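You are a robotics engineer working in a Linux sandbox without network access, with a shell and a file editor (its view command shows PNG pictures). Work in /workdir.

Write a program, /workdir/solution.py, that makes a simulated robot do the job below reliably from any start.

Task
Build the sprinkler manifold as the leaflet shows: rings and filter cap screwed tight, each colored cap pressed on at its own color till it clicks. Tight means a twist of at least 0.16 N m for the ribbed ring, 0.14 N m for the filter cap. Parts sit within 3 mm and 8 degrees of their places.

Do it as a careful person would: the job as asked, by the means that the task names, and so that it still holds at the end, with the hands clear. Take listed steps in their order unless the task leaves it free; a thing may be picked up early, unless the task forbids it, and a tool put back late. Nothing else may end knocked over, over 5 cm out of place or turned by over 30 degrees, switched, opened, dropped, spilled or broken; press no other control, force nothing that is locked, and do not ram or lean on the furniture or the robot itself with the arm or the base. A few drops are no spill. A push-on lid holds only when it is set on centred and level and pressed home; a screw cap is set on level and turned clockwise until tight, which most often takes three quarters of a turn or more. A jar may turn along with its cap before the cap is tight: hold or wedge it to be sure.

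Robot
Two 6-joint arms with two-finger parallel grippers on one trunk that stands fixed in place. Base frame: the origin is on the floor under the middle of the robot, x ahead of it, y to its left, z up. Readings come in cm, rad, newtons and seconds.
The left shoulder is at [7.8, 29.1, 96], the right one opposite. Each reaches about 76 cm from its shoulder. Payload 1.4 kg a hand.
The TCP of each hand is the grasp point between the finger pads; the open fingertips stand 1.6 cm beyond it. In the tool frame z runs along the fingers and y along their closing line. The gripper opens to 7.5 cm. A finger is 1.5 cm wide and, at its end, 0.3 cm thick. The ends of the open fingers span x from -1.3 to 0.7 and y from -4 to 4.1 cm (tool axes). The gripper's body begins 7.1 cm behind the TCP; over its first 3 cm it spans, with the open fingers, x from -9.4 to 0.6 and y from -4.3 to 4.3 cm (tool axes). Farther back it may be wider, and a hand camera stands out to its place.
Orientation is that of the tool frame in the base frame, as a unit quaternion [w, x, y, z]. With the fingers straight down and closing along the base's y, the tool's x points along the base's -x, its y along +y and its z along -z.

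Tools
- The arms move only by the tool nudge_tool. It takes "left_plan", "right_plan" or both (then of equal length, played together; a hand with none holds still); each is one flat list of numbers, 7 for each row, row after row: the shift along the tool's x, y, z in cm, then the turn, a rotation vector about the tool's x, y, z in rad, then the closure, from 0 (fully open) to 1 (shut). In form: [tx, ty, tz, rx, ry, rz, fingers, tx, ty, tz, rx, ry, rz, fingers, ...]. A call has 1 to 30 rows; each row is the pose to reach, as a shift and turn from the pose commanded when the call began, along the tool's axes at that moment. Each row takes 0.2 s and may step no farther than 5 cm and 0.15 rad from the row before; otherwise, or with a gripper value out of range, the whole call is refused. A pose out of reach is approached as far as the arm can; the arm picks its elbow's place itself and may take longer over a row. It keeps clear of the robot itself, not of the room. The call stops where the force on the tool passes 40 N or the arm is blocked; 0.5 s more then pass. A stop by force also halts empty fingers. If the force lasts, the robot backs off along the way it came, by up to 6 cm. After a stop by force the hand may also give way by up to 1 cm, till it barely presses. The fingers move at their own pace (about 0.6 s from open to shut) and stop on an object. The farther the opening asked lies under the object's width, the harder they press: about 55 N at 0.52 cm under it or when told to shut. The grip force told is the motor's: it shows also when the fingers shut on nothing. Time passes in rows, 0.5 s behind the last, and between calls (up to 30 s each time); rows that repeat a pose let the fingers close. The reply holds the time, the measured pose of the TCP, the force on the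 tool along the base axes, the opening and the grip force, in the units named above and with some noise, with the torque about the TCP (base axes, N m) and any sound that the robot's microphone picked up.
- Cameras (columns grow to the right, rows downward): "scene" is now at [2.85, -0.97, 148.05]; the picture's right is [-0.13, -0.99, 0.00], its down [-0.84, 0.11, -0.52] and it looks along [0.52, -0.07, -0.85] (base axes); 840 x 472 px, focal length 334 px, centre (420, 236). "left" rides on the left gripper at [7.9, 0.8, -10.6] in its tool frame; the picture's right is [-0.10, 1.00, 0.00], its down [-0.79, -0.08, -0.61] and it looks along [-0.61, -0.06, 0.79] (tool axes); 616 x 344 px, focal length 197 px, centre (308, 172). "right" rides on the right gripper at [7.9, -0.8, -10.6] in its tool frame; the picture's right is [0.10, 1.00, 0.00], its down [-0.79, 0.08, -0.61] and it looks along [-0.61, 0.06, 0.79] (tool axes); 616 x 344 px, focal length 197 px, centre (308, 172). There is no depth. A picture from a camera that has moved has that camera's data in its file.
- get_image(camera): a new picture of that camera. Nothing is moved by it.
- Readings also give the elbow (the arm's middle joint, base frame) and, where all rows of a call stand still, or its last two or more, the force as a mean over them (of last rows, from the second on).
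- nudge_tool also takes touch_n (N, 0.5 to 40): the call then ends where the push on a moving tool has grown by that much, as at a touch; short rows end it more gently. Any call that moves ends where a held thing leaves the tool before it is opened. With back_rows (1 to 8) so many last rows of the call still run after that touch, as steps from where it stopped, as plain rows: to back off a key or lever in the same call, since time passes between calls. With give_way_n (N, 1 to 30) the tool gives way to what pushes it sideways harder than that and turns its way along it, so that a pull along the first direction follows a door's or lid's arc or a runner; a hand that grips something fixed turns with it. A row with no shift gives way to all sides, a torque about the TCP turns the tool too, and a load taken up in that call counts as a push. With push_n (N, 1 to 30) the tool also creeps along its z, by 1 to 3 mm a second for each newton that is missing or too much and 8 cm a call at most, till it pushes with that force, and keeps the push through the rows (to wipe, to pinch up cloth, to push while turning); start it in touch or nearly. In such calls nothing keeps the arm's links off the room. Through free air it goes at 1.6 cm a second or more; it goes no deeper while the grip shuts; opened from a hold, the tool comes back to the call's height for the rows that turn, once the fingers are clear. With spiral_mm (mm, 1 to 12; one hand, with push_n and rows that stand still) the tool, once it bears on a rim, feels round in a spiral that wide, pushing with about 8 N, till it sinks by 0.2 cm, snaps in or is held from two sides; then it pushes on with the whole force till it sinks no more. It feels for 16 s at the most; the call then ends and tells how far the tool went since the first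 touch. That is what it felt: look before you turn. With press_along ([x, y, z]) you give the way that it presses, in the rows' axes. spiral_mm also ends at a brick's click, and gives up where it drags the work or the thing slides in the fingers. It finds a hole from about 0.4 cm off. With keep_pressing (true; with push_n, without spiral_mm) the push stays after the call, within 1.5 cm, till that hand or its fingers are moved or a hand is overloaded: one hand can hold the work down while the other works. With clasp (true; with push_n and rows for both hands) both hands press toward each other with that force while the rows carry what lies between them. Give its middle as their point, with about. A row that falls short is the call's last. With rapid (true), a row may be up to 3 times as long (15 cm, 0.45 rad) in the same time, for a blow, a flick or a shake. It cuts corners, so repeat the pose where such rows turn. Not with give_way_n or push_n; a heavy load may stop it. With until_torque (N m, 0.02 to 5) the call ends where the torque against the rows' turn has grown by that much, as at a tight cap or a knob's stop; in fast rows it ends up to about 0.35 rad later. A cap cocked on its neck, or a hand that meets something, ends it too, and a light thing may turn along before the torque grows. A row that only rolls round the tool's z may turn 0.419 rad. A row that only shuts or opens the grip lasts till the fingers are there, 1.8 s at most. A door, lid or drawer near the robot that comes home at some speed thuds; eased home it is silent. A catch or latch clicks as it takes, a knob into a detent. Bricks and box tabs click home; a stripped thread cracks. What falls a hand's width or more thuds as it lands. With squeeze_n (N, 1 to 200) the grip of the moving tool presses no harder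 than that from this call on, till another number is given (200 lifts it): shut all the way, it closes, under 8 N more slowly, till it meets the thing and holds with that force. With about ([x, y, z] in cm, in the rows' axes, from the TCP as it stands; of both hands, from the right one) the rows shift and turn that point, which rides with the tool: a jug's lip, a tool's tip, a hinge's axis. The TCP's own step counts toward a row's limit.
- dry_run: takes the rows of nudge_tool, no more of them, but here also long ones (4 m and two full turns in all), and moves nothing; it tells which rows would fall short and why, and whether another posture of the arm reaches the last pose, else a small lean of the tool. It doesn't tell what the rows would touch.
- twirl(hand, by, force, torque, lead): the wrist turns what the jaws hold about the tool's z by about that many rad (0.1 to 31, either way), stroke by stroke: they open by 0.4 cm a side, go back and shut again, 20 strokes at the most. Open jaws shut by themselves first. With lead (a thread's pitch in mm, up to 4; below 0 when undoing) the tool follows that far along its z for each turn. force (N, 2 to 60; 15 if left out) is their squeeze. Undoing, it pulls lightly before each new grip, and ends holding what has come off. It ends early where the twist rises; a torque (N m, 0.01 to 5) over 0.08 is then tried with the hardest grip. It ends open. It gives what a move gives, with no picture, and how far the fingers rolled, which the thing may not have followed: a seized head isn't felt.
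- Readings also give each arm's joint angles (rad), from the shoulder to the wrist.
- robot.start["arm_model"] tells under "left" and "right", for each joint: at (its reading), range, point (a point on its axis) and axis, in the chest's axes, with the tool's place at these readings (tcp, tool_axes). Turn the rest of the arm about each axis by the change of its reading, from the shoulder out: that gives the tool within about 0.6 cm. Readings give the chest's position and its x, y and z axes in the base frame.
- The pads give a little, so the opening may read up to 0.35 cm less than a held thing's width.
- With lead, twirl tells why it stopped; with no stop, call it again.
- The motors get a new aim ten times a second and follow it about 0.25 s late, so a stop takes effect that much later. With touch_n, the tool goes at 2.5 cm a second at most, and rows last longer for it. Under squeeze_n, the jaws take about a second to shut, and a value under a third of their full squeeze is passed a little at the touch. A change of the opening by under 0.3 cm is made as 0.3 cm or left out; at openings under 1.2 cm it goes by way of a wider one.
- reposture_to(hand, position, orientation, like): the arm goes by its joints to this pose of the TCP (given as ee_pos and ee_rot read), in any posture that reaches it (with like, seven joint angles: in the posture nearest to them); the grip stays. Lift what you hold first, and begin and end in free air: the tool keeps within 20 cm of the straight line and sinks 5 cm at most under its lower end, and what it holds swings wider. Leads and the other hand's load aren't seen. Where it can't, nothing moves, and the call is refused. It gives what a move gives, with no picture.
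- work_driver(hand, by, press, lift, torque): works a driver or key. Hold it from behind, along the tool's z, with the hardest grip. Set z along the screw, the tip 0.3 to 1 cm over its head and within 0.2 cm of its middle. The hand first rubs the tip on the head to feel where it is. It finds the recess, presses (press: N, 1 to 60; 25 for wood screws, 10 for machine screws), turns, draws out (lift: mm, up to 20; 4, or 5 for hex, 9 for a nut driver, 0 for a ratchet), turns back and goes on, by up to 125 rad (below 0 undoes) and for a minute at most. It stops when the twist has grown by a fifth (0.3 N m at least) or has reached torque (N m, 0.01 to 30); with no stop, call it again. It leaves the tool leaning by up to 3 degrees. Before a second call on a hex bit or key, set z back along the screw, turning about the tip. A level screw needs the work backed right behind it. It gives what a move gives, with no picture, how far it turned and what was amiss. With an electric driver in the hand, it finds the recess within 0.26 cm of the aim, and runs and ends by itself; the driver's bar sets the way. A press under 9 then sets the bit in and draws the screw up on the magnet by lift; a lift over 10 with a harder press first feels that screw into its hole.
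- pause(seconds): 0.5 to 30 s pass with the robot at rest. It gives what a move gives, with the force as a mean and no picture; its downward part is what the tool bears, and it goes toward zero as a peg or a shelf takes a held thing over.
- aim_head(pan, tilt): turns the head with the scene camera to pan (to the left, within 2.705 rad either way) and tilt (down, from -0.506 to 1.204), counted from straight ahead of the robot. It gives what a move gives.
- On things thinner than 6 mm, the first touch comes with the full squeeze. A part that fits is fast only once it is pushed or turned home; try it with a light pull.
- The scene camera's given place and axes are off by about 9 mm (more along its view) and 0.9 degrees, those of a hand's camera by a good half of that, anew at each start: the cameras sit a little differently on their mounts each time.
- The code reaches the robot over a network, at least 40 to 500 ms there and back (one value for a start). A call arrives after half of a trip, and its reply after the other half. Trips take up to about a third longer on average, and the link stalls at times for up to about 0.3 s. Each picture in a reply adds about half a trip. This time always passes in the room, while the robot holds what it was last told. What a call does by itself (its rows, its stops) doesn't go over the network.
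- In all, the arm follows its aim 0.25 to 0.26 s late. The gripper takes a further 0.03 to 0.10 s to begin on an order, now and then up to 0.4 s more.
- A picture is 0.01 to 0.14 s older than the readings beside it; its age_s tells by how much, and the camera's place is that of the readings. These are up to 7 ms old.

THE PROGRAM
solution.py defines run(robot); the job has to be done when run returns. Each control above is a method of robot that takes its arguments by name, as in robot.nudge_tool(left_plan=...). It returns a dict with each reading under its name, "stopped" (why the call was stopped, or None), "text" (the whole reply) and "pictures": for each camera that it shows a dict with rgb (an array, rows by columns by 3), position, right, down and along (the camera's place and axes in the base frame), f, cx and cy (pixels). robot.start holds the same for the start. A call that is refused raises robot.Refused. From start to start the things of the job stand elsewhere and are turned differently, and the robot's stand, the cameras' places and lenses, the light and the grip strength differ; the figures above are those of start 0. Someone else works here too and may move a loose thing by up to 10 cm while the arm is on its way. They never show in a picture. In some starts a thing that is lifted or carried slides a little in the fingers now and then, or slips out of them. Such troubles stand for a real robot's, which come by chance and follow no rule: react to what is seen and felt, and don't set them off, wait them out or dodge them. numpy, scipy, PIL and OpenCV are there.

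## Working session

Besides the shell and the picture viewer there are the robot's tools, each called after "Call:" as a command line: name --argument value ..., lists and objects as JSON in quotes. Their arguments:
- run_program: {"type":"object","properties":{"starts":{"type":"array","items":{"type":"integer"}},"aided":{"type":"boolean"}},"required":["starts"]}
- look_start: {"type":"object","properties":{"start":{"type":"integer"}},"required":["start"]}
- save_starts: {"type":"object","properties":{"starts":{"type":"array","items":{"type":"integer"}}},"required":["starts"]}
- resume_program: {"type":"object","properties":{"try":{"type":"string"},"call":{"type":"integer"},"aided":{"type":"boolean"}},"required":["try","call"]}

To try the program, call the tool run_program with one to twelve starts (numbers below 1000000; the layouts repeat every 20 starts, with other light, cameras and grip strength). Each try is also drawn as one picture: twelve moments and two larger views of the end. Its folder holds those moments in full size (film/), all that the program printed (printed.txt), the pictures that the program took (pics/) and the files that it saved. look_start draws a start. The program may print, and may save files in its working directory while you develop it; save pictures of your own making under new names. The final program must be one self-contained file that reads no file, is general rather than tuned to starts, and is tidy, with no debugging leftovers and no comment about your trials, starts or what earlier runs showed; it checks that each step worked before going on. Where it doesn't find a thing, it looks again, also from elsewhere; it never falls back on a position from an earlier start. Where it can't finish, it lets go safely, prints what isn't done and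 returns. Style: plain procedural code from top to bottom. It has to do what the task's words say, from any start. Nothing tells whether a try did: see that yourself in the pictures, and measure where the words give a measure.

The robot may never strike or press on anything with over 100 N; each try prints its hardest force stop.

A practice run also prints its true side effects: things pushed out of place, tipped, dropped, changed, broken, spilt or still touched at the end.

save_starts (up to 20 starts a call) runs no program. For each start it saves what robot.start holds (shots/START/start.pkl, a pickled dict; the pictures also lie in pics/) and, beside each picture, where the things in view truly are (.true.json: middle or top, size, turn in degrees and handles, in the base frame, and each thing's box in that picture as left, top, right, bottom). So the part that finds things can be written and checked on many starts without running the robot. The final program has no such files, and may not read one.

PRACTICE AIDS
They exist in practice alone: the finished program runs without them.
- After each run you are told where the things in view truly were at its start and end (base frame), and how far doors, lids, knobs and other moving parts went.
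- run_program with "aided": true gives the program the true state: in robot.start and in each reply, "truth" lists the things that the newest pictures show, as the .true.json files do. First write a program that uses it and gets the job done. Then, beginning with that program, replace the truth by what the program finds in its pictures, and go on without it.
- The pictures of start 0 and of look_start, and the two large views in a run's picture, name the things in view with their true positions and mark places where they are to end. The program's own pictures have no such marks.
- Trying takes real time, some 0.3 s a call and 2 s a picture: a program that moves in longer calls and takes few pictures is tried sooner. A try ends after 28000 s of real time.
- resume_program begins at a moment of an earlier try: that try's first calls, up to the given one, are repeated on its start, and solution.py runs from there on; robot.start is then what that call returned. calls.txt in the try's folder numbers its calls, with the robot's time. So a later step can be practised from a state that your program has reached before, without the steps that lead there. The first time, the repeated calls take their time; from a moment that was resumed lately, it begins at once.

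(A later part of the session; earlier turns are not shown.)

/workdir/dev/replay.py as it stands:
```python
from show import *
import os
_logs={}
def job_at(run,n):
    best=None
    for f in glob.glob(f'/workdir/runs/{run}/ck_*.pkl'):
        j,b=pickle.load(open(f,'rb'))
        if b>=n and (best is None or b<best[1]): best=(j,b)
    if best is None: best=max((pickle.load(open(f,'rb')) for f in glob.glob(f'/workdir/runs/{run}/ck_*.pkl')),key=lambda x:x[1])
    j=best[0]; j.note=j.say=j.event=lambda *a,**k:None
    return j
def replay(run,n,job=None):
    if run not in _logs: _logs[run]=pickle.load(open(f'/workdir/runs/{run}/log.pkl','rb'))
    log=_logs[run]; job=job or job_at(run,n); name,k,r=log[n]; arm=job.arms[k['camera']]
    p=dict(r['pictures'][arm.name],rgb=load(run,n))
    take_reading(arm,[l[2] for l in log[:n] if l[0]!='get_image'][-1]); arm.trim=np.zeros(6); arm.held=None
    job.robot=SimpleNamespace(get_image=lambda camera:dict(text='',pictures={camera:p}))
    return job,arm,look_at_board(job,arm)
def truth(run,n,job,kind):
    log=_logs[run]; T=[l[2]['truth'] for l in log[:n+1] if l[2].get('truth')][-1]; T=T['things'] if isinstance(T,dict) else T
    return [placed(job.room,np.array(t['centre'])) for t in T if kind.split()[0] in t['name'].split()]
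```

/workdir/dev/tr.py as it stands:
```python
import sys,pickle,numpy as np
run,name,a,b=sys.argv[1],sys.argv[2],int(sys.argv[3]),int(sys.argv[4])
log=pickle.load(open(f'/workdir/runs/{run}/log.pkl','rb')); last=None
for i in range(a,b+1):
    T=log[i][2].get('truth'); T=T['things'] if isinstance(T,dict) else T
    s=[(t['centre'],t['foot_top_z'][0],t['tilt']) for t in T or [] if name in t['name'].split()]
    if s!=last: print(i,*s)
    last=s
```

Call:
run_program --starts '[100,101,103,105,106,109,110,111,112,113,117,104]' --aided true

```text
start 100: the program ran to its end; ended at 840 s after 535 calls; force stops 0; side effects: none; picture: runs/036_start100/film.png
truly, at the start (base frame, cm): valve diaphragm middle [48.3, 21.3, 74.8], turned 151.0 degrees; valve spring middle [35.2, 12.6, 74.8], turned 22.0 degrees; valve bonnet middle [35.8, -0.4, 75.3], turned 65.0 degrees; solenoid coil middle [34.4, -10.7, 75.5], turned 156.0 degrees; valve diaphragm middle [49.3, 14.0, 74.8], turned -108.0 degrees; valve spring middle [66.4, -21.6, 74.8], turned 136.0 degrees; valve bonnet middle [77.0, 25.1, 75.3], turned -143.0 degrees; solenoid coil middle [40.4, -51.7, 75.5], turned 128.0 degrees; valve diaphragm middle [58.6, 28.9, 74.8], turned -154.0 degrees; valve spring middle [38.8, -25.1, 74.8], turned -170.0 degrees; valve bonnet middle [77.0, 13.8, 75.3], turned 40.0 degrees; solenoid coil middle [57.9, -39.7, 75.5], turned -153.0 degrees; filter screen middle [64.8, 15.5, 76.8], turned 4.0 degrees; ribbed ring middle [42.7, -42.1, 74.7], turned 164.0 degrees; red zone cap middle [34.3, -25.2, 74.7], turned -141.0 degrees; ribbed ring middle [57.5, -51.6, 74.7], turned -29.0 degrees
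truly, at the end (base frame, cm): valve bonnet middle [54.1, -10.0, 80.9], turned 42.0 degrees; solenoid coil middle [34.4, -10.7, 75.5], turned 156.0 degrees; valve spring middle [53.8, -27.4, 80.4], turned 125.0 degrees; valve bonnet middle [54.0, -18.7, 80.9], turned 150.0 degrees; solenoid coil middle [40.4, -51.7, 75.5], turned 128.0 degrees; valve diaphragm middle [53.9, -27.4, 80.0], turned 121.0 degrees; valve bonnet middle [77.0, 13.8, 75.3], turned 40.0 degrees; solenoid coil middle [57.9, -39.7, 75.5], turned -153.0 degrees; filter screen middle [54.1, -1.1, 79.0], turned -15.0 degrees; ribbed ring middle [42.7, -42.1, 74.7], turned 164.0 degrees; red zone cap middle [34.3, -25.2, 74.7], turned -141.0 degrees; ribbed ring middle [57.5, -51.6, 74.7], turned -29.0 degrees; blue zone cap middle [40.4, -34.9, 74.7], turned -106.0 degrees; ribbed ring middle [67.0, -34.5, 74.7], turned 134.0 degrees; yellow zone cap middle [37.5, -16.0, 74.7], turned 18.0 degrees; filter cap middle [43.8, 31.2, 75.5], turned -95.0 degrees
Not done: bonnet, filter cap, ring, ring, ring, coil, coil, coil, red cap, blue cap, yellow cap
wall 735 cpu 35 t 839.9

start 101: the program ran to its end; ended at 1826 s after 1144 calls; force stops 0; side effects: none; picture: runs/036_start101/film.png
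truly, at the start (base frame, cm): valve diaphragm middle [63.1, 9.0, 74.8], turned 147.0 degrees; valve spring middle [37.8, 7.9, 74.8], turned -148.0 degrees; valve bonnet middle [45.5, 23.2, 75.3], turned -24.0 degrees; solenoid coil middle [34.9, -43.4, 75.5], turned -77.0 degrees; valve diaphragm middle [39.5, -21.8, 74.8], turned -54.0 degrees; valve spring middle [57.3, 6.5, 74.8], turned 19.0 degrees; valve bonnet middle [36.1, -9.3, 75.3], turned -140.0 degrees; solenoid coil middle [61.1, -58.7, 75.5], turned -134.0 degrees; valve diaphragm middle [53.8, 29.3, 74.8], turned -167.0 degrees; valve spring middle [66.5, -9.4, 74.8], turned -119.0 degrees; valve bonnet middle [48.7, 11.7, 75.3], turned -26.0 degrees; solenoid coil middle [44.5, -50.6, 75.5], turned -133.0 degrees; filter screen middle [52.9, 4.2, 76.8], turned -10.0 degrees; ribbed ring middle [46.4, -42.2, 74.7], turned 47.0 degrees; red zone cap middle [37.5, -37.8, 74.7], turned 7.0 degrees; ribbed ring middle [54.4, -51.2, 74.7], turned 109.0 degrees
truly, at the end (base frame, cm): valve bonnet middle [53.9, -32.5, 80.9], turned -111.0 degrees; solenoid coil middle [48.1, -15.0, 80.3], turned -34.0 degrees; valve bonnet middle [54.1, -15.0, 80.9], turned -157.0 degrees; solenoid coil middle [48.0, -32.5, 80.3], turned -109.0 degrees; valve bonnet middle [54.1, -23.7, 80.9], turned -63.0 degrees; solenoid coil middle [48.0, -23.8, 80.3], turned -97.0 degrees; filter screen middle [54.0, -5.9, 79.0], turned -20.0 degrees; ribbed ring middle [54.0, -15.0, 80.1], turned 52.0 degrees; red zone cap middle [48.0, -15.0, 82.6], turned 39.0 degrees; ribbed ring middle [54.0, -23.7, 80.1], turned 113.0 degrees; blue zone cap middle [48.0, -23.7, 82.6], turned 83.0 degrees; ribbed ring middle [54.0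, -32.4, 80.1], turned 165.0 degrees; yellow zone cap middle [48.0, -32.4, 82.6], turned -47.0 degrees; filter cap middle [54.0, -6.0, 80.8], turned -127.0 degrees
The manifold is built.
wall 1740 cpu 48 t 1826.2

start 103: the program ran to its end; ended at 1742 s after 1010 calls; force stops 0; side effects: none; picture: runs/036_start103/film.png
truly, at the start (base frame, cm): valve diaphragm middle [37.5, 5.1, 74.8], turned -114.0 degrees; valve spring middle [31.7, 5.0, 74.8], turned -53.0 degrees; valve bonnet middle [33.9, 13.7, 75.3], turned 163.0 degrees; solenoid coil middle [32.3, -45.8, 75.5], turned 41.0 degrees; valve diaphragm middle [32.4, -11.2, 74.8], turned 54.0 degrees; valve spring middle [30.8, -19.1, 74.8], turned -88.0 degrees; valve bonnet middle [55.4, 27.2, 75.3], turned 150.0 degrees; solenoid coil middle [39.9, -52.7, 75.5], turned -86.0 degrees; valve diaphragm middle [74.4, 8.9, 74.8], turned 23.0 degrees; valve spring middle [27.3, -34.2, 74.8], turned 167.0 degrees; valve bonnet middle [53.1, 15.7, 75.3], turned -16.0 degrees; solenoid coil middle [54.4, -48.8, 75.5], turned 50.0 degrees; filter screen middle [60.7, -5.1, 76.8], turned -86.0 degrees; ribbed ring middle [43.6, -43.4, 74.7], turned -26.0 degrees; red zone cap middle [33.7, -29.9, 74.7], turned 52.0 degrees; ribbed ring middle [59.2, -40.1, 74.7], turned 68.0 degrees
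truly, at the end (base frame, cm): valve bonnet middle [49.0, -15.0, 80.9], turned 124.0 degrees; solenoid coil middle [43.0, -23.8, 80.3], turned 80.0 degrees; valve bonnet middle [49.1, -23.7, 80.9], turned 60.0 degrees; solenoid coil middle [43.0, -15.0, 80.3], turned -28.0 degrees; valve bonnet middle [49.0, -32.4, 80.9], turned -104.0 degrees; solenoid coil middle [43.0, -32.5, 80.3], turned 70.0 degrees; filter screen middle [49.1, -6.0, 79.0], turned -80.0 degrees; ribbed ring middle [49.0, -15.0, 80.2], turned 8.0 degrees; red zone cap middle [43.0, -15.0, 82.6], turned 47.0 degrees; ribbed ring middle [49.0, -23.7, 80.1], turned 61.0 degrees; blue zone cap middle [43.0, -23.7, 82.6], turned -63.0 degrees; ribbed ring middle [49.0, -32.4, 80.2], turned -11.0 degrees; yellow zone cap middle [43.0, -32.4, 82.6], turned -74.0 degrees; filter cap middle [49.0, -6.0, 80.8], turned -21.0 degrees
The manifold is built.
wall 1646 cpu 47 t 1741.7

start 105: the program ran to its end; ended at 2216 s after 1117 calls; force stops 0; side effects: none; picture: runs/036_start105/film.png
truly, at the start (base frame, cm): valve diaphragm middle [38.3, -3.8, 74.8], turned 83.0 degrees; valve spring middle [36.6, 13.1, 74.8], turned 179.0 degrees; valve bonnet middle [76.6, 15.4, 75.3], turned -75.0 degrees; solenoid coil middle [42.5, -52.1, 75.5], turned 175.0 degrees; valve diaphragm middle [60.5, 20.5, 74.8], turned -15.0 degrees; valve spring middle [38.6, 5.4, 74.8], turned -142.0 degrees; valve bonnet middle [52.1, 19.3, 75.3], turned 20.0 degrees; solenoid coil middle [38.0, -15.7, 75.5], turned -63.0 degrees; valve diaphragm middle [67.7, 12.5, 74.8], turned 106.0 degrees; valve spring middle [37.8, -10.1, 74.8], turned -17.0 degrees; valve bonnet middle [66.7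, 5.0, 75.3], turned -174.0 degrees; solenoid coil middle [73.6, -40.9, 75.5], turned 48.0 degrees; filter screen middle [40.5, 22.7, 76.8], turned 35.0 degrees; ribbed ring middle [41.1, -43.7, 74.7], turned -89.0 degrees; red zone cap middle [49.7, -37.6, 74.7], turned 33.0 degrees; ribbed ring middle [51.3, -50.1, 74.7], turned 81.0 degrees
truly, at the end (base frame, cm): valve bonnet middle [54.0, -27.4, 80.9], turned -157.0 degrees; solenoid coil middle [48.0, -18.8, 80.3], turned -140.0 degrees; valve bonnet middle [53.9, -10.0, 80.9], turned -37.0 degrees; solenoid coil middle [48.0, -9.9, 80.3], turned -62.0 degrees; valve bonnet middle [54.1, -18.6, 80.9], turned 151.0 degrees; solenoid coil middle [48.0, -27.5, 80.3], turned 59.0 degrees; ribbed ring middle [54.0, -18.7, 80.1], turned -84.0 degrees; red zone cap middle [48.0, -10.0, 82.6], turned 68.0 degrees; ribbed ring middle [54.0, -10.0, 80.1], turned 99.0 degrees; blue zone cap middle [48.0, -18.7, 82.6], turned -154.0 degrees; ribbed ring middle [54.0, -27.4, 80.2], turned 122.0 degrees; yellow zone cap middle [48.0, -27.4, 82.6], turned -151.0 degrees; filter cap middle [54.0, -1.0, 80.8], turned 140.0 degrees
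The manifold is built.
wall 1955 cpu 50 t 2215.1

start 106: the program ran to its end; ended at 1947 s after 1052 calls; force stops 0; side effects: none; picture: runs/036_start106/film.png
truly, at the start (base frame, cm): valve diaphragm middle [57.3, 10.1, 74.8], turned -133.0 degrees; valve spring middle [34.2, -15.9, 74.8], turned 110.0 degrees; valve bonnet middle [35.4, 8.6, 75.3], turned 61.0 degrees; solenoid coil middle [48.4, -52.9, 75.5], turned -19.0 degrees; valve diaphragm middle [60.3, -16.3, 74.8], turned 82.0 degrees; valve spring middle [34.0, -4.0, 74.8], turned 18.0 degrees; valve bonnet middle [36.9, 32.1, 75.3], turned 64.0 degrees; solenoid coil middle [64.1, -46.0, 75.5], turned -13.0 degrees; valve diaphragm middle [30.9, 19.1, 74.8], turned 85.0 degrees; valve spring middle [27.7, -44.1, 74.8], turned -4.0 degrees; valve bonnet middle [47.8, 24.4, 75.3], turned 46.0 degrees; solenoid coil middle [56.2, -44.1, 75.5], turned -76.0 degrees; filter screen middle [58.8, 31.4, 76.8], turned -50.0 degrees; ribbed ring middle [38.7, -43.3, 74.7], turned -84.0 degrees; red zone cap middle [32.4, -26.7, 74.7], turned 47.0 degrees; ribbed ring middle [51.6, -35.4, 74.7], turned 85.0 degrees
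truly, at the end (base frame, cm): valve bonnet middle [49.1, -10.1, 80.9], turned 30.0 degrees; solenoid coil middle [43.0, -10.1, 80.3], turned 41.0 degrees; valve bonnet middle [48.9, -18.8, 80.9], turned -28.0 degrees; solenoid coil middle [43.0, -27.5, 80.3], turned 9.0 degrees; valve bonnet middle [49.0, -27.3, 80.9], turned -43.0 degrees; solenoid coil middle [43.0, -18.8, 80.3], turned -41.0 degrees; ribbed ring middle [49.0, -10.0, 80.1], turned -68.0 degrees; red zone cap middle [43.0, -10.0, 82.6], turned 65.0 degrees; ribbed ring middle [49.0, -18.7, 80.1], turned 138.0 degrees; blue zone cap middle [43.0, -18.7, 82.6], turned 8.0 degrees; ribbed ring middle [49.0, -27.4, 80.2], turned -102.0 degrees; yellow zone cap middle [43.0, -27.4, 82.6], turned -180.0 degrees; filter cap middle [49.0, -1.0, 80.8], turned 124.0 degrees
The manifold is built.
wall 1822 cpu 48 t 1946.2

start 109: the program ran to its end; ended at 567 s after 357 calls; force stops 0; side effects: sv spring2 on the floor; picture: runs/036_start109/film.png
truly, at the start (base frame, cm): valve diaphragm middle [72.0, -11.5, 74.8], turned -97.0 degrees; valve spring middle [72.9, -19.3, 74.8], turned 48.0 degrees; valve bonnet middle [40.2, -14.9, 75.3], turned -127.0 degrees; solenoid coil middle [72.6, -25.4, 75.5], turned -21.0 degrees; valve diaphragm middle [45.2, 19.3, 74.8], turned 125.0 degrees; valve spring middle [40.6, -2.2, 74.8], turned 14.0 degrees; valve bonnet middle [44.5, 30.6, 75.3], turned 152.0 degrees; solenoid coil middle [71.7, -58.6, 75.5], turned -93.0 degrees; valve diaphragm middle [49.6, 10.0, 74.8], turned 128.0 degrees; valve spring middle [43.3, -25.7, 74.8], turned -75.0 degrees; valve bonnet middle [53.3, 18.7, 75.3], turned 133.0 degrees; solenoid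 coil middle [44.0, -54.8, 75.5], turned 115.0 degrees; filter screen middle [49.7, 4.2, 76.8], turned -15.0 degrees; ribbed ring middle [46.0, -44.2, 74.7], turned -92.0 degrees; red zone cap middle [38.3, -38.0, 74.7], turned -90.0 degrees; ribbed ring middle [54.2, -48.1, 74.7], turned -71.0 degrees
truly, at the end (base frame, cm): valve diaphragm middle [59.1, -32.4, 80.0], turned -127.0 degrees; valve spring middle [59.2, -23.7, 80.4], turned 52.0 degrees; valve bonnet middle [40.2, -14.9, 75.3], turned -127.0 degrees; solenoid coil middle [71.7, -25.4, 75.5], turned -22.0 degrees; valve diaphragm middle [59.1, -23.7, 80.0], turned 82.0 degrees; valve spring middle [58.9, -15.0, 80.4], turned -7.0 degrees; valve bonnet middle [44.5, 30.6, 75.3], turned 152.0 degrees; solenoid coil middle [71.7, -58.6, 75.5], turned -93.0 degrees; valve diaphragm middle [58.9, -15.0, 80.0], turned 102.0 degrees; valve spring middle [-186.4, 218.2, 0.9], turned 139.0 degrees; valve bonnet middle [53.3, 18.7, 75.3], turned 133.0 degrees; solenoid coil middle [44.0, -54.8, 75.5], turned 115.0 degrees; filter screen middle [59.1, -5.9, 79.0], turned -27.0 degrees; ribbed ring middle [46.0, -44.2, 74.7], turned -92.0 degrees; red zone cap middle [38.3, -38.0, 74.7], turned -90.0 degrees; ribbed ring middle [54.2, -48.1, 74.7], turned -71.0 degrees
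Not done: spring, bonnet, bonnet, bonnet, filter cap, ring, ring, ring, coil, coil, coil, red cap, blue cap, yellow cap
wall 509 cpu 33 t 566.5

start 110: the program ran to its end; ended at 667 s after 429 calls; force stops 0; side effects: sv spring1 on the floor; picture: runs/036_start110/film.png
truly, at the start (base frame, cm): valve diaphragm middle [35.5, 2.2, 74.8], turned 0.0 degrees; valve spring middle [40.2, -14.3, 74.8], turned -99.0 degrees; valve bonnet middle [41.7, 31.4, 75.3], turned 122.0 degrees; solenoid coil middle [55.9, -53.1, 75.5], turned -63.0 degrees; valve diaphragm middle [34.1, 10.8, 74.8], turned 90.0 degrees; valve spring middle [33.0, -17.4, 74.8], turned 52.0 degrees; valve bonnet middle [45.0, 17.1, 75.3], turned 88.0 degrees; solenoid coil middle [66.2, -47.0, 75.5], turned -14.0 degrees; valve diaphragm middle [59.2, 26.1, 74.8], turned -23.0 degrees; valve spring middle [69.1, -10.6, 74.8], turned -128.0 degrees; valve bonnet middle [76.1, 16.0, 75.3], turned -11.0 degrees; solenoid coil middle [34.7, -32.1, 75.5], turned 16.0 degrees; filter screen middle [65.2, 16.5, 76.8], turned -89.0 degrees; ribbed ring middle [44.1, -39.9, 74.7], turned 113.0 degrees; red zone cap middle [37.4, -26.9, 74.7], turned 30.0 degrees; ribbed ring middle [54.4, -34.6, 74.7], turned -135.0 degrees
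truly, at the end (base frame, cm): valve diaphragm middle [54.0, -13.8, 80.0], turned -30.0 degrees; valve spring middle [53.9, -5.0, 80.4], turned -95.0 degrees; valve bonnet middle [41.7, 31.4, 75.3], turned 122.0 degrees; solenoid coil middle [55.9, -53.1, 75.5], turned -63.0 degrees; valve diaphragm middle [53.9, -5.0, 80.0], turned 63.0 degrees; valve bonnet middle [45.0, 17.1, 75.3], turned 88.0 degrees; solenoid coil middle [66.2, -47.0, 75.5], turned -14.0 degrees; valve diaphragm middle [54.1, -22.5, 80.0], turned -100.0 degrees; valve spring middle [54.0, -13.8, 80.4], turned -109.0 degrees; valve bonnet middle [76.1, 16.0, 75.3], turned -11.0 degrees; solenoid coil middle [34.7, -32.1, 75.5], turned 16.0 degrees; filter screen middle [54.0, 4.0, 79.0], turned -106.0 degrees; ribbed ring middle [44.1, -39.9, 74.7], turned 113.0 degrees; red zone cap middle [37.4, -26.9, 74.7], turned 30.0 degrees; ribbed ring middle [54.4, -34.6, 74.7], turned -135.0 degrees; blue zone cap middle [43.8, -32.8, 74.7], turned -80.0 degrees
Not done: spring, bonnet, bonnet, bonnet, filter cap, ring, ring, ring, coil, coil, coil, red cap, blue cap, yellow cap
wall 569 cpu 32 t 666.7

start 111: the program ran to its end; ended at 2218 s after 1359 calls; force stops 0; side effects: none; picture: runs/036_start111/film.png
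truly, at the start (base frame, cm): valve diaphragm middle [59.3, 22.1, 74.8], turned -143.0 degrees; valve spring middle [29.3, -25.6, 74.8], turned -83.0 degrees; valve bonnet middle [31.6, -17.6, 75.3], turned 71.0 degrees; solenoid coil middle [56.3, -55.0, 75.5], turned -37.0 degrees; valve diaphragm middle [28.5, 15.4, 74.8], turned -104.0 degrees; valve spring middle [32.0, -11.4, 74.8], turned 167.0 degrees; valve bonnet middle [68.5, 15.1, 75.3], turned -99.0 degrees; valve diaphragm middle [51.1, 14.7, 74.8], turned -7.0 degrees; valve spring middle [37.9, 0.9, 74.8], turned 134.0 degrees; valve bonnet middle [60.1, 9.5, 75.3], turned -124.0 degrees; solenoid coil middle [63.1, -65.5, 75.5], turned -10.0 degrees; filter screen middle [44.2, 5.2, 76.8], turned 1.0 degrees; ribbed ring middle [37.4, -52.6, 74.7], turned -28.0 degrees; red zone cap middle [31.0, -45.1, 74.7], turned -168.0 degrees; ribbed ring middle [48.5, -52.0, 74.7], turned -85.0 degrees; blue zone cap middle [27.6, -38.5, 74.7], turned 105.0 degrees
truly, at the end (base frame, cm): valve bonnet middle [49.1, -20.0, 80.9], turned 58.0 degrees; solenoid coil middle [43.0, -28.7, 80.3], turned -10.0 degrees; valve bonnet middle [49.0, -37.4, 80.9], turned 134.0 degrees; solenoid coil middle [43.0, -20.0, 80.3], turned -158.0 degrees; valve bonnet middle [49.1, -28.7, 80.9], turned 140.0 degrees; solenoid coil middle [43.0, -37.4, 80.3], turned 9.0 degrees; filter screen middle [49.1, -10.9, 79.0], turned -21.0 degrees; ribbed ring middle [49.0, -28.7, 80.1], turned -21.0 degrees; red zone cap middle [43.0, -20.0, 82.6], turned -122.0 degrees; ribbed ring middle [49.0, -20.0, 80.2], turned -62.0 degrees; blue zone cap middle [43.0, -28.7, 82.6], turned 117.0 degrees; ribbed ring middle [49.0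, -37.4, 80.2], turned -9.0 degrees; yellow zone cap middle [43.0, -37.4, 82.6], turned -107.0 degrees; filter cap middle [49.0, -11.0, 80.8], turned -136.0 degrees
The manifold is built.
wall 2123 cpu 56 t 2217.2

start 112: the program ran to its end; ended at 784 s after 518 calls; force stops 0; side effects: none; picture: runs/036_start112/film.png
truly, at the start (base frame, cm): valve diaphragm middle [38.1, -5.3, 74.8], turned 44.0 degrees; valve spring middle [44.2, -5.2, 74.8], turned 76.0 degrees; valve bonnet middle [72.5, 1.2, 75.3], turned 27.0 degrees; solenoid coil middle [51.8, -60.3, 75.5], turned 169.0 degrees; valve diaphragm middle [48.5, 19.9, 74.8], turned -21.0 degrees; valve spring middle [32.0, -41.8, 74.8], turned -90.0 degrees; valve bonnet middle [35.7, -13.7, 75.3], turned 77.0 degrees; solenoid coil middle [38.1, -45.4, 75.5], turned -81.0 degrees; valve diaphragm middle [49.7, -3.9, 74.8], turned -74.0 degrees; valve bonnet middle [63.8, -1.4, 75.3], turned -22.0 degrees; solenoid coil middle [57.4, -71.7, 75.5], turned 43.0 degrees; filter screen middle [48.2, 10.3, 76.8], turned -2.0 degrees; ribbed ring middle [43.3, -58.7, 74.7], turned -114.0 degrees; red zone cap middle [38.5, -28.2, 74.7], turned 53.0 degrees; ribbed ring middle [59.3, -58.8, 74.7], turned -161.0 degrees; blue zone cap middle [38.1, -50.2, 74.7], turned 23.0 degrees
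truly, at the end (base frame, cm): valve bonnet middle [72.5, 1.2, 75.3], turned 27.0 degrees; solenoid coil middle [51.8, -60.3, 75.5], turned 169.0 degrees; valve diaphragm middle [54.0, -42.3, 80.0], turned -89.0 degrees; valve bonnet middle [54.0, -25.0, 80.9], turned 53.0 degrees; solenoid coil middle [38.1, -45.4, 75.5], turned -81.0 degrees; valve spring middle [53.9, -42.3, 80.4], turned 56.0 degrees; valve bonnet middle [54.0, -33.6, 80.9], turned -53.0 degrees; solenoid coil middle [57.4, -71.7, 75.5], turned 43.0 degrees; filter screen middle [54.1, -16.0, 79.0], turned -29.0 degrees; ribbed ring middle [43.3, -58.7, 74.7], turned -114.0 degrees; red zone cap middle [38.5, -28.2, 74.7], turned 53.0 degrees; ribbed ring middle [59.3, -58.8, 74.7], turned -161.0 degrees; blue zone cap middle [38.1, -50.2, 74.7], turned 23.0 degrees; ribbed ring middle [74.6, -59.2, 74.7], turned 86.0 degrees; yellow zone cap middle [33.2, -29.5, 74.7], turned -54.0 degrees; filter cap middle [53.9, 3.7, 75.5], turned 114.0 degrees
Not done: bonnet, filter cap, ring, ring, ring, coil, coil, coil, red cap, blue cap, yellow cap
wall 720 cpu 37 t 783.6

start 113: the program ran to its end; ended at 1742 s after 1089 calls; force stops 0; side effects: none; picture: runs/036_start113/film.png
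truly, at the start (base frame, cm): valve diaphragm middle [45.4, 29.7, 74.8], turned 129.0 degrees; valve spring middle [31.6, -6.2, 74.8], turned 27.0 degrees; valve bonnet middle [66.0, 33.9, 75.3], turned 155.0 degrees; solenoid coil middle [62.7, -51.0, 75.5], turned 158.0 degrees; valve diaphragm middle [59.8, 14.8, 74.8], turned -50.0 degrees; valve spring middle [33.8, -10.8, 74.8], turned -34.0 degrees; valve bonnet middle [38.1, 2.8, 75.3], turned 92.0 degrees; solenoid coil middle [55.2, -48.7, 75.5], turned 11.0 degrees; valve diaphragm middle [67.2, 4.9, 74.8], turned -82.0 degrees; valve spring middle [33.0, -18.5, 74.8], turned 50.0 degrees; valve bonnet middle [42.4, 37.4, 75.3], turned -85.0 degrees; solenoid coil middle [64.6, -16.4, 75.5], turned 106.0 degrees; filter screen middle [55.6, 22.6, 76.8], turned -82.0 degrees; ribbed ring middle [44.0, -50.6, 74.7], turned 97.0 degrees; red zone cap middle [35.1, -38.7, 74.7], turned -175.0 degrees; ribbed ring middle [46.1, -41.7, 74.7], turned -95.0 degrees
truly, at the end (base frame, cm): valve bonnet middle [54.0, -27.4, 80.9], turned 67.0 degrees; solenoid coil middle [48.1, -18.7, 80.3], turned -169.0 degrees; valve bonnet middle [54.1, -10.0, 80.9], turned 70.0 degrees; solenoid coil middle [48.0, -10.0, 80.3], turned 41.0 degrees; valve bonnet middle [54.0, -18.7, 80.9], turned -170.0 degrees; solenoid coil middle [47.9, -27.4, 80.3], turned 95.0 degrees; filter screen middle [54.0, -1.0, 79.0], turned -106.0 degrees; ribbed ring middle [54.0, -10.0, 80.1], turned 119.0 degrees; red zone cap middle [48.0, -10.0, 82.6], turned -130.0 degrees; ribbed ring middle [54.0, -18.7, 80.2], turned -75.0 degrees; blue zone cap middle [48.0, -18.7, 82.6], turned -128.0 degrees; ribbed ring middle [54.0, -27.4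, 80.2], turned -84.0 degrees; yellow zone cap middle [48.0, -27.4, 82.6], turned -37.0 degrees; filter cap middle [54.0, -1.0, 80.8], turned -104.0 degrees
The manifold is built.
wall 1660 cpu 50 t 1741.6

start 117: the program ran to its end; ended at 1792 s after 1079 calls; force stops 1, the hardest at 40 N; side effects: none; picture: runs/036_start117/film.png
truly, at the start (base frame, cm): valve diaphragm middle [34.6, 3.9, 74.8], turned 5.0 degrees; valve spring middle [68.9, 5.3, 74.8], turned 162.0 degrees; valve bonnet middle [77.3, 13.0, 75.3], turned -130.0 degrees; solenoid coil middle [67.9, -34.8, 75.5], turned -44.0 degrees; valve diaphragm middle [37.0, -9.2, 74.8], turned -47.0 degrees; valve spring middle [61.3, 9.4, 74.8], turned 102.0 degrees; valve bonnet middle [37.5, 31.1, 75.3], turned 37.0 degrees; solenoid coil middle [76.0, -43.3, 75.5], turned 150.0 degrees; valve diaphragm middle [37.5, 14.2, 74.8], turned -151.0 degrees; valve spring middle [45.8, -49.0, 74.8], turned -71.0 degrees; valve bonnet middle [44.9, 14.5, 75.3], turned 49.0 degrees; solenoid coil middle [66.9, -40.8, 75.5], turned -93.0 degrees; filter screen middle [49.1, 23.5, 76.8], turned 21.0 degrees; ribbed ring middle [46.8, -38.3, 74.7], turned -74.0 degrees; red zone cap middle [37.9, -21.0, 74.7], turned -145.0 degrees; ribbed ring middle [50.9, -54.6, 74.7], turned -179.0 degrees
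truly, at the end (base frame, cm): valve bonnet middle [54.0, -27.4, 80.9], turned 132.0 degrees; solenoid coil middle [48.1, -18.7, 80.3], turned -25.0 degrees; valve bonnet middle [54.0, -18.7, 80.9], turned 8.0 degrees; solenoid coil middle [48.0, -27.4, 80.3], turned 155.0 degrees; valve bonnet middle [54.1, -10.0, 80.9], turned 23.0 degrees; solenoid coil middle [48.1, -10.0, 80.3], turned -57.0 degrees; ribbed ring middle [54.0, -18.7, 80.2], turned -47.0 degrees; red zone cap middle [48.0, -10.0, 82.6], turned -135.0 degrees; ribbed ring middle [54.0, -27.4, 80.2], turned -162.0 degrees; blue zone cap middle [48.0, -18.7, 82.6], turned 71.0 degrees; ribbed ring middle [54.0, -10.0, 80.1], turned -93.0 degrees; yellow zone cap middle [48.0, -27.4, 82.6], turned 13.0 degrees; filter cap middle [54.0, -1.0, 80.8], turned -65.0 degrees
The manifold is built.
wall 1711 cpu 53 t 1791.2

start 104: the program ran to its end; ended at 1803 s after 1134 calls; force stops 0; side effects: none; picture: runs/036_start104/film.png
truly, at the start (base frame, cm): valve diaphragm middle [39.3, 8.5, 74.8], turned 76.0 degrees; valve spring middle [47.7, -4.9, 74.8], turned 128.0 degrees; valve bonnet middle [40.4, -1.5, 75.3], turned -106.0 degrees; solenoid coil middle [38.9, -44.1, 75.5], turned 8.0 degrees; valve diaphragm middle [47.1, 6.2, 74.8], turned 47.0 degrees; valve spring middle [67.8, -7.3, 74.8], turned 94.0 degrees; valve bonnet middle [36.9, -19.6, 75.3], turned -83.0 degrees; solenoid coil middle [60.2, -71.4, 75.5], turned -30.0 degrees; valve diaphragm middle [54.4, 8.8, 74.8], turned -175.0 degrees; valve spring middle [44.9, -49.7, 74.8], turned -174.0 degrees; valve bonnet middle [60.0, 16.5, 75.3], turned -37.0 degrees; solenoid coil middle [67.1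, -50.3, 75.5], turned -118.0 degrees; filter screen middle [36.6, -8.4, 76.8], turned -101.0 degrees; ribbed ring middle [40.4, -55.4, 74.7], turned 80.0 degrees; red zone cap middle [36.2, -27.7, 74.7], turned -23.0 degrees; ribbed ring middle [50.2, -60.8, 74.7], turned -144.0 degrees
truly, at the end (base frame, cm): valve bonnet middle [54.1, -33.7, 80.9], turned -144.0 degrees; solenoid coil middle [48.1, -25.0, 80.3], turned 38.0 degrees; valve bonnet middle [54.0, -25.0, 80.9], turned -93.0 degrees; solenoid coil middle [48.0, -33.7, 80.3], turned 10.0 degrees; valve bonnet middle [53.9, -42.4, 80.9], turned -126.0 degrees; solenoid coil middle [37.6, -3.9, 75.4], turned -51.0 degrees; ribbed ring middle [54.0, -25.0, 80.2], turned 116.0 degrees; red zone cap middle [36.2, -27.7, 74.7], turned -23.0 degrees; ribbed ring middle [54.0, -33.7, 80.1], turned -138.0 degrees; blue zone cap middle [35.5, -47.1, 74.7], turned -24.0 degrees; ribbed ring middle [54.0, -42.4, 80.2], turned -92.0 degrees; yellow zone cap middle [36.3, -35.1, 74.7], turned 20.0 degrees; filter cap middle [54.0, -16.0, 80.8], turned 14.0 degrees
Not done: coil, red cap, blue cap, yellow cap
wall 1780 cpu 54 t 1802.9
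```

```bash
cd /workdir; python3 dev/summ.py 036_start100 036_start112 036_start109 036_start110 036_start104 | cut -c1-420
```

```text
## 036_start100
   Ll6 Lr6
   |0@30 TscrL0.65 . P0.79 |1@63 TdiaR0.6 . P0.87 |2@105 TdiaL0.05 down TdiaR0.3 . P0.89 |3@176 TdiaL0.3 down TdiaR0.2 . P0.86
   |4@249 TsprR0.3 @ . P0.81 |5@287 TsprR0.25 . P0.78 |6@329 TsprR0.6 down TsprR0.2 . P0.88
   |7@395 TbonR0.3 . P0.9 |8@427 RAKE TbonL0.9 down TbonR0.25 . P0.84 |9@490 535 end 11
## 036_start112
   Ll6 Lr6
   |0@33 TscrR0.5 . P0.91 |1@71 TdiaR0.2 . P0.87 |2@108 TdiaR0.2 . P0.84 |3@146 TdiaL0.0 REC TdiaR0.55 . P0.9
   |4@203 TsprR0.2 . P0.73 |5@247 TsprR0.2 .. P0.76 |6@300 TsprR0.55 down TsprR0.25 . P0.86
   |7@361 TbonR0.2 . P0.9 |8@394 TbonR0.75 down TbonR0.2 . P0.7 |9@449 RAKE RAKE RAKE RAKE RAKE SOUGHT 518 end 11
## 036_start109
   Ll6 Lr6 RAKE
   |0@40 TscrR0.55 . P0.98 |1@75 TdiaR0.5 . P0.81 |2@116 TdiaR0.65 . P0.79 |3@159 RAKE RAKE RAKE TdiaR0.85 . P0.68
   |4@232 TsprR0.4 ! the held thing left the tool; the commanded pose  REC !257 !! False None 'heard: thud, thud, thud, thud' TsprR0.4 . P0.89 |5@299 RAKE RAKE TsprR0.85 . P0.51 |6@355 357 end 14
## 036_start110
   Ll6 Lr6
   |0@30 TscrL0.6 . P0.84 |1@70 TdiaR0.35 . P0.78 |2@110 TdiaR0.25 . P0.77 |3@149 TdiaL0.3 down TdiaR0.2 . P0.73
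   |4@219 TsprR0.35 . P0.77 |5@261 TsprR0.25 ! the held thing left the tool; the commanded pose  REC TsprR0.8 ! the arm was blocked (hand on something outside);  REC RAKE RAKE TsprR0.8 . P0.58 LIKE0.66 |6@384 429 end 14
## 036_start104
   Ll6 Lr6
   |0@31 TscrR0.25 ......... REC down TscrR0.3 .. P0.89 |1@202 TdiaR0.2 . P0.68 |2@240 TdiaR0.35 . P0.79 |3@279 TdiaR0.65 . P0.79
   |4@317 TsprR0.2 . P0.62 |5@355 TsprR0.2 . P0.74 |6@391 TsprR0.85 down TsprR0.2 . P0.78
   |7@468 TbonR0.2 . P0.7 |8@502 TbonR0.2 . P0.73 |9@536 TbonL0.4 down TbonR0.25 . P0.91
   |10@590 TfilL0.7 down TfilR0.25 s13.4/4.27 P0.62 |11@682 TrinR0.2 s13.8/5.53 P0.66 |12@786 TrinR0.3 s13.6/5.44 P0.58 |13@858 TrinR0.6 down TrinR0.25 s13.4/5.38 P0.52
   |14@952 TcoiR0.1 . P0.71 |15@987 TcoiR0.75 ! the held thing left the tool; the commanded pose  REC TcoiR0.1 REC TcoiR0.1 REC down TcoiR0.95 down TcoiR0.1 . P0.59 |16@1095 1134 end 4
```

```bash
cd /workdir; python3 dev/summ.py 036_start101 036_start103 036_start105 036_start106 036_start111 036_start113 036_start117 | cut -c1-360
```

```text
## 036_start101
   Ll6 Lr6
   |0@31 TscrR0.5 . P0.9 |1@63 TdiaR0.25 . P0.89 |2@102 TdiaL0.1 down TdiaR0.2 . P0.88 |3@169 TdiaL0.6 down TdiaR0.2 . P0.9
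   |4@235 TsprR0.25 . P0.9 |5@279 TsprL0.4 down TsprR0.2 . P0.82 |6@350 TsprR0.75 down TsprR0.2 . P0.92
   |7@424 TbonR0.25 . P0.86 |8@456 TbonR0.55 . P0.92 |9@490 TbonL0.0 down TbonR0.2 @ . P0.88
   |10@543 TfilL0.95 down TfilR0.35 s13.4/4.25 P0.84 |11@685 TrinR0.25 s13.7/5.38 P0.7 |12@754 TrinR0.3 s13.6/5.44 P0.7 |13@820 TrinR0.35 s13.6/5.52 P0.83
   |14@890 TcoiR0.15 . P0.96 |15@920 TcoiR0.15 . P0.92 |16@954 TcoiR0.65 down TcoiR0.15 . P0.86
   |17@1006 TredR0.15 .  P0.97 |18@1050 TbluR0.1 .  P0.92 |19@1102 TyelR0.1 .  P1.0 1144 end 0
## 036_start103
   Ll6 Lr6
   |0@30 TscrR0.6 . P0.96 |1@64 TdiaR0.15 . P0.89 |2@106 TdiaR0.1 . P0.9 |3@147 RAKE TdiaL0.85 down TdiaR0.1 . P0.94
   |4@237 TsprR0.15 @ . P0.5 LIKE0.59 |5@277 TsprR0.1 @ . P0.69 LIKE0.66 |6@315 TsprR0.1 @ . P0.57 LIKE0.56
   |7@348 TbonR0.25 . P0.94 |8@380 TbonL0.2 down TbonR0.1 . P0.75 |9@433 TbonL0.2 down TbonR0.1 . P0.76
   |10@493 TfilR0.4 s13.2/4.36 P0.76 |11@563 TrinR0.15 s13.2/5.43 P0.78 |12@634 TrinR0.35 s13.6/5.53 P0.81 |13@704 TrinR0.35 s13.4/5.41 P0.84
   |14@774 TcoiR0.1 . P0.92 |15@808 TcoiR0.05 . P0.92 |16@846 TcoiR0.25 . P0.92
   |17@880 TredR0.05 .  P0.83 |18@923 TbluR0.05 .  P0.92 |19@962 TyelR0.0 .  P1.0 1010 end 0
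## 036_start105
   Ll6 Lr6
   |0@30 TscrL0.55 . P0.78 |1@65 TdiaR0.25 . P0.9 |2@104 TdiaL0.4 down TdiaR0.2 . P0.9 |3@168 TdiaL0.75 down TdiaR0.4 . P0.89
   |4@233 TsprR0.3 . P0.88 |5@275 TsprR0.2 . P0.83 |6@320 TsprR0.2 . P0.84
   |7@359 TbonL0.1 down TbonR0.3 . P0.86 |8@416 TbonL0.8 down TbonR0.4 . P0.87 |9@471 RAKE TbonL0.9 down TbonR0.2 . P0.85
   |10@537 TfilL0.5 s14.7/4.34 P0.8 |11@630 TrinR0.3 s13.5/5.45 P0.81 |12@703 TrinR0.25 s13.8/5.38 P0.68 |13@780 TrinR0.4 s13.3/5.4 P0.71
   |14@845 TcoiR0.2 . P0.95 |15@878 TcoiR0.15 . P0.93 |16@911 TcoiR0.9 down TcoiR0.1 . P0.9
   |17@972 TredR0.2 .  P0.86 |18@1020 TbluR0.15 .  P0.97 |19@1066 TyelR0.1 .  P1.0 1117 end 0
## 036_start106
   Ll6 Lr6
   |0@30 TscrL0.4 . P0.79 |1@70 TdiaR0.4 . P0.88 |2@112 TdiaR0.35 . P0.86 |3@150 TdiaL0.4 down TdiaR0.05 . P0.94
   |4@218 TsprR0.2 . P0.83 |5@262 TsprR0.15 . P0.63 |6@305 TsprR0.1 @ . P0.76
   |7@346 TbonR0.2 . P0.86 |8@378 TbonL0.0 down TbonR0.1 . P0.82 |9@433 TbonL0.05 down TbonR0.1 . P0.86
   |10@484 TfilL0.4 s13.1/4.36 P0.87 |11@555 TrinR0.2 s13.9/5.36 P0.82 |12@642 TrinR0.15 s13.7/5.36 P0.76 |13@709 TrinR0.35 s13.2/5.36 P0.72
   |14@784 TcoiR0.15 . P0.95 |15@815 TcoiR0.25 . P0.95 |16@853 TcoiR0.55 down TcoiR0.05 . P0.97
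   |17@907 TredR0.1 .  P0.96 |18@955 TbluR0.05 .  P0.9 |19@1002 TyelR0.0 @ .  P1.0 1052 end 0
## 036_start111
   Ll6 Lr6
   |0@32 TscrR0.25 ......... REC down TscrR0.25 ......... REC down TscrR0.25 . P0.83 |1@328 TdiaR0.15 @ . P0.88 |2@366 TdiaL0.1 down TdiaR0.1 . P0.82 |3@436 TdiaL0.3 down TdiaR0.1 . P0.86
   |4@504 TsprR0.15 . P0.83 |5@544 TsprR0.1 . P0.9 |6@585 TsprR0.1 . P0.76
   |7@624 TbonR0.15 . P0.85 |8@657 TbonL0.45 down TbonR0.1 . P0.74 |9@720 TbonL0.75 down TbonR0.15 . P0.84
   |10@776 TfilR0.45 s13.4/4.26 P0.56 |11@874 TrinR0.15 s13.5/5.46 P0.72 |12@945 TrinR0.15 s13.6/5.38 P0.58 |13@1011 TrinR0.85 down TrinR0.15 s13.2/5.38 P0.72
   |14@1097 TcoiR0.05 . P0.9 |15@1133 TcoiR0.4 . P0.82 |16@1166 TcoiR0.9 down TcoiR0.05 . P0.84
   |17@1222 TredR0.05 .  P1.0 |18@1271 TbluR0.0 .  P0.95 |19@1314 TyelR0.05 .  P1.0 1359 end 0
## 036_start113
   Ll6 Lr6
   |0@30 TscrL0.5 . P0.77 |1@71 TdiaL0.7 . P0.66 |2@112 TdiaL0.4 down TdiaR0.2 . P0.8 |3@180 TdiaL0.8 down TdiaR0.15 . P0.86
   |4@255 TsprR0.3 . P0.69 |5@296 TsprR0.2 @ . P0.71 |6@335 TsprR0.2 @ . P0.77
   |7@371 TbonR0.3 . P0.87 |8@400 TbonL0.0 down TbonR0.2 . P0.89 |9@464 TbonL0.55 down TbonR0.2 . P0.84
   |10@526 TfilR0.45 s13.2/4.36 P0.94 |11@594 TrinR0.3 s13.6/5.36 P0.83 |12@661 TrinR0.25 s13.6/5.36 P0.74 |13@737 TrinR0.35 s13.2/5.4 P0.82
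   |14@806 TcoiR0.25 REC TcoiR0.2 . P0.9 |15@845 TcoiR0.55 . P0.89 |16@878 TcoiR0.55 down TcoiR0.1 . P0.94
   |17@933 TredR0.2 @ .  P0.99 |18@981 TbluR0.15 .  P0.87 |19@1027 TyelR0.1 . @ .  P1.0 1089 end 0
## 036_start117
   Ll6 Lr6
   |0@30 TscrL0.5 . P0.61 |1@62 TdiaR0.3 . P0.87 |2@99 TdiaR0.25 . P0.84 |3@136 TdiaR0.35 . P0.9
   |4@177 TsprR0.35 . P0.76 |5@221 TsprL0.5 down TsprR0.25 . P0.86 |6@290 TsprL0.9 down TsprR0.25 . P0.91
   |7@356 TbonR0.55 . P0.89 |8@391 TbonL0.05 ! the force on the tool passed its limit at 40 N (t REC TbonR0.95 @ . P0.67 |9@453 RAKE TbonL0.95 down TbonR0.25 . P0.86
   |10@514 TfilL0.5 s13.3/4.28 P0.72 |11@587 TrinR0.35 s13.8/5.37 P0.62 |12@672 TrinR0.25 s13.2/5.39 P0.56 |13@743 TrinR0.25 s13.4/5.42 P0.71
   |14@811 TcoiR0.7 . P0.94 |15@848 TcoiR0.7 . P0.88 |16@882 RAKE TcoiR0.95 down TcoiR0.15 . P0.86
   |17@945 TredR0.25 .  P0.97 |18@989 TbluR0.15 .  P0.96 |19@1036 TyelR0.15 .  P1.0 1079 end 0
```

```bash
cd /workdir; for r in 036_start109 036_start110 036_start104; do echo == $r; grep -vE "renew|stock" runs/$r/notes.txt | grep -B2 -A3 "left the tool" | cut -c1-210 ; done; cat dev/path.py | cut -c1-250
```

```text
== 036_start109
251 table spring [-14.17  -6.43   0.02] d [0.07 0.09 0.02] [ 0. -0. -0.] 71 0.86 T [43.3, -25.7] 0.0 0
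254 held spring [-14.19  -6.56   1.94] d [ 0.08 -0.02  0.07] [ 0.  -0.2 -0. ] 20 1.0 T [43.2, -25.7] 2.0 0
255 !! False stopped in row 11 (right hand): the held thing left the tool; the commanded pose is now the measured one 'heard: thud stopped in row 11 (right hand): the held thing left the tool; the commanded pos
256 recover 0.07 False
257 !! False None 'heard: thud, thud, thud, thud'
258 take spring right [-16.75  17.01   0.  ] 0.4
== 036_start110
279 table spring [-19.43  -7.99  -0.08] d [ 0.02  0.07 -0.08] [ 0. -0. -0.] 78 0.94 T [33.0, -17.4] 0.0 0
282 held spring [-19.24  -8.19   1.84] d [ 0.07  0.01 -0.12] [-0.1  0.1  0. ] 26 0.84 T [33.1, -17.5] 1.9 0
283 !! False stopped in row 10 (right hand): the held thing left the tool; the commanded pose is now the measured one 'heard: thud, thud, thud, thud stopped in row 10 (right hand): the held thing left the tool;
284 recover 0.04 False
286 stage spring [-14.  -47.5   0. ] 2.031922191928946
286 take spring right [17.   -1.25  0.  ] 0.8
== 036_start104
994 table coil [ 14.74 -21.04   0.09] d [-0.22 -0.06  0.09] [ 0.  0. -0.] 252 0.9 T [67.1, -50.3] 0.0 0
997 held coil [ 14.79 -20.94   1.77] d [-0.42  0.08  0.1 ] [-0.1  1.6  0. ] 182 0.94 T [67.0, -50.1] 1.6 1
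998 !! False stopped in row 14 (right hand): the held thing left the tool; the commanded pose is now the measured one 'heard: thud stopped in row 14 (right hand): the held thing left the tool; the commanded pos
1001 recover 1.01 None
1003 take coil right [-21.07 -21.79   0.  ] 0.1
1005 table coil [-20.78 -22.32  -0.1 ] d [ 0.09 -0.26 -0.1 ] [ 0. -0. -0.] 44 0.21 T [32.3, -52.4] -0.5 90
from replay import *
def plan_poses(run,n,hand):
    log=pickle.load(open(f'/workdir/runs/{run}/log.pkl','rb')); job=job_at(run,n); arm=job.arms[hand]
    take_reading(arm,[l[2] for l in log[:n] if l[0]!='get_image'][-1]); arm.trim=np.zeros(6)
    rows=np.reshape(log[n][1][hand+'_plan'],(-1,7)); P=forward(arm.q)@motion_pose(rows[:,:6]); q=inverse(P)
    return job,arm,q,tool_pose(arm,q),log
if __name__=='__main__':
    job,arm,q,T,log=plan_poses(sys.argv[1],int(sys.argv[2]),sys.argv[3])
    gap=clearance(T,hand_balls(arm,arm.opening),obstacles(job))
    print(arm.q,here(arm)[:3,3],arm.base[:3,3])
    for i in range(len(q)): print(i+1,q[i],T[i,:3,3],'tilt %.2f gap %.2f room %.2f'%(np.arccos(-T[i,2,2]),gap[i],joint_room(arm,T[i])))
    take_reading(arm,log[int(sys.argv[2])][2]); print(arm.q,here(arm)[:3,3],arm.joint_readings)
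```

```bash
cd /workdir/dev; for a in "036_start109 255" "036_start110 283" "036_start104 998"; do echo == $a; python3 path.py $a right | cut -c1-150 | sed -E 's/^([0-9]+) \[[^]]*\]/\1/' | awk 'NR>1 && NR<=17 {printf "%s %s %s %s %s| ", $1,$2,$3,$4,$5} END{print ""; print}'; done; python3 path.py 031_start19 527 left | cut -c1-150 | sed -E 's/^([0-9]+) \[[^]]*\]/\1/' | awk 'NR>1 && NR<=19 {printf "%s %s %s %s %s| ", $1,$2,$3,$4,$5} END{print ""; print}'; python3 tr.py 036_start110 spring 282 286 | cut -c1-250;  python3 tr.py 036_start109 spring 254 258 | cut -c1-250; python3 tr.py 036_start104 coil 997 1002 | cut -c1-250
```

```text
== 036_start109 255
1 [-14.72 -6.55 7.52] tilt| 2 [-14.72 -6.54 10.82] tilt| 3 [-14.72 -6.54 14.13] tilt| 4 [-12.75 -5.75 15.56] tilt| 5 [-10.16 -4.57 16.08] tilt| 6 [-7.77 -3.32 16.41] tilt| 7 [-5.6 -1.99 16.54] tilt| 8 [-3.67 -0.63 16.5 ]| 9 [-2. 0.77 16.28] tilt| 10 [-0.6 2.18 15.89] tilt| 11 [ 0.52 3.58 15.35]| 12 [ 0.94 4.22 13.43]| 13 [ 0.94 4.22 10.13]| 14 [ 0.94 4.22 10.13]| 15 [ 0.94 4.22 10.13]| [0.29 0.93 0.81 1. 0.08| 
[0.29 0.93 0.81 1.   0.08 0.13] [ 0.4   3.37 15.66] [0.286, 0.93, 0.0, 0.81, 1.0, 1.651, 0.133]
== 036_start110 283
1 [-19.59 -8.48 7.58] tilt| 2 [-19.62 -8.49 10.91] tilt| 3 [-19.65 -8.51 14.25] tilt| 4 [-17.55 -7.88 15.85] tilt| 5 [-14.63 -7.07 16.53] tilt| 6 [-11.8 -6.38 16.96] tilt| 7 [-9.08 -5.8 17.15] tilt| 8 [-6.51 -5.36 17.1 ]| 9 [-4.1 -5.05 16.82] tilt| 10 [-1.89 -4.86 16.34] tilt| 11 [ 0.11 -4.81 15.66]| 12 [ 1.06 -4.82 13.63]| 13 [ 1.09 -4.81 10.31]| 14 [ 1.09 -4.81 10.31]| 15 [ 1.09 -4.81 10.31]| [ 0.35 0.68 1.19 1.02| 
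[ 0.35  0.68  1.19  1.02 -0.02  0.05] [-3.49 -4.81 16.63] [0.347, 0.682, 0.0, 1.19, 1.023, 1.545, 0.047]
== 036_start104 998
1 [ 14.19 -20.79 8.19]| 2 [ 14.08 -20.76 11.67]| 3 [ 13.97 -20.73 15.16]| 4 [ 12.28 -22.75 16.55]| 5 [ 9.81 -25.11 17.21]| 6 [ 7.02 -27.14 17.73]| 7 [ 3.98 -28.81 18.08]| 8 [ 0.75 -30.11 18.27]| 9 [ -2.61 -31.03 18.3| 10 [ -6.05 -31.59 18.16]| 11 [ -9.51 -31.78 17.86]| 12 [-12.96 -31.63 17.39] tilt| 13 [-16.36 -31.17 16.77] tilt| 14 [-18.86 -30.61 15.33] tilt| 15 [-18.89 -30.59 11.85] tilt| 16 [-18.93 -30.57 8.36] tilt| 
[-0.81  0.16  2.14  0.1   0.01 -0.04] [-17.91 -30.69  15.9 ] [-0.808, 0.157, 0.0, 2.14, 0.098, 1.578, -0.04]
1 [ 8.65 23.9 7.97]| 2 [ 8.53 23.95 11.42]| 3 [ 8.41 24. 14.79]| 4 [ 8.27 23.95 16.72]| 5 [ 6.22 21.71 17.26]| 6 [ 3.6 19.51 17.73]| 7 [ 0.69 17.67 18.04]| 8 [-2.44 16.21 18.18] tilt| 9 [-5.73 15.15 18.16] tilt| 10 [-9.11 14.5 17.96] tilt| 11 [-12.54 14.23 17.59] tilt| 12 [-15.95 14.35 17.05] tilt| 13 [-17.51 14.53 14.89] tilt| 14 [-17.52 14.53 11.43] tilt| 15 [-17.53 14.53 7.98] tilt| 16 [-17.54 14.53 4.52] tilt| 17 [-17.54 14.53 4.52] tilt| 18 [-17.54 14.53 4.52] tilt| 
[-0.82  0.5   2.09 -0.02 -0.04 -0.  ] [-17.43  14.54   4.67] [0.819, 0.501, 0.0, 2.089, -0.024, 1.609, 0.002]
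282 ([53.9, -5.0, 80.4], 79.6, 0) ([33.1, -17.5, 76.7], 75.9, 0) ([69.1, -10.6, 74.8], 74.0, 0)
283 ([53.9, -5.0, 80.4], 79.6, 0) ([-30.2, -74.7, 3.3], 2.0, 75) ([69.1, -10.6, 74.8], 74.0, 0)
284 ([53.9, -5.0, 80.4], 79.6, 0) ([-37.8, -91.9, 1.6], 0.5, 97) ([69.1, -10.6, 74.8], 74.0, 0)
285 ([53.9, -5.0, 80.4], 79.6, 0) ([-55.1, -69.3, 0.9], -0.1, 90) ([69.1, -10.6, 74.8], 74.0, 0)
254 ([72.9, -19.3, 74.8], 74.0, 0) ([40.6, -2.2, 74.8], 74.0, 0) ([43.2, -25.7, 76.8], 76.0, 0)
255 ([72.9, -19.3, 74.8], 74.0, 0) ([40.6, -2.2, 74.8], 74.0, 0) ([40.5, -27.6, 74.9], 73.9, 90)
256 ([72.9, -19.3, 74.8], 74.0, 0) ([40.6, -2.2, 74.8], 74.0, 0) ([31.4, -33.7, 59.3], 58.1, 66)
257 ([72.9, -19.3, 74.8], 74.0, 0) ([40.6, -2.2, 74.8], 74.0, 0) ([-102.4, 144.4, 0.9], -0.4, 90)
258 ([72.9, -19.3, 74.8], 74.0, 0) ([40.6, -2.2, 74.8], 74.0, 0) ([-103.8, 145.7, 0.9], -0.1, 90)
997 ([48.1, -25.0, 80.3], 78.8, 0) ([60.2, -71.4, 75.5], 74.0, 0) ([67.0, -50.1, 77.1], 75.6, 1)
998 ([48.1, -25.0, 80.3], 78.8, 0) ([60.2, -71.4, 75.5], 74.0, 0) ([32.3, -52.4, 75.4], 73.5, 90)
```

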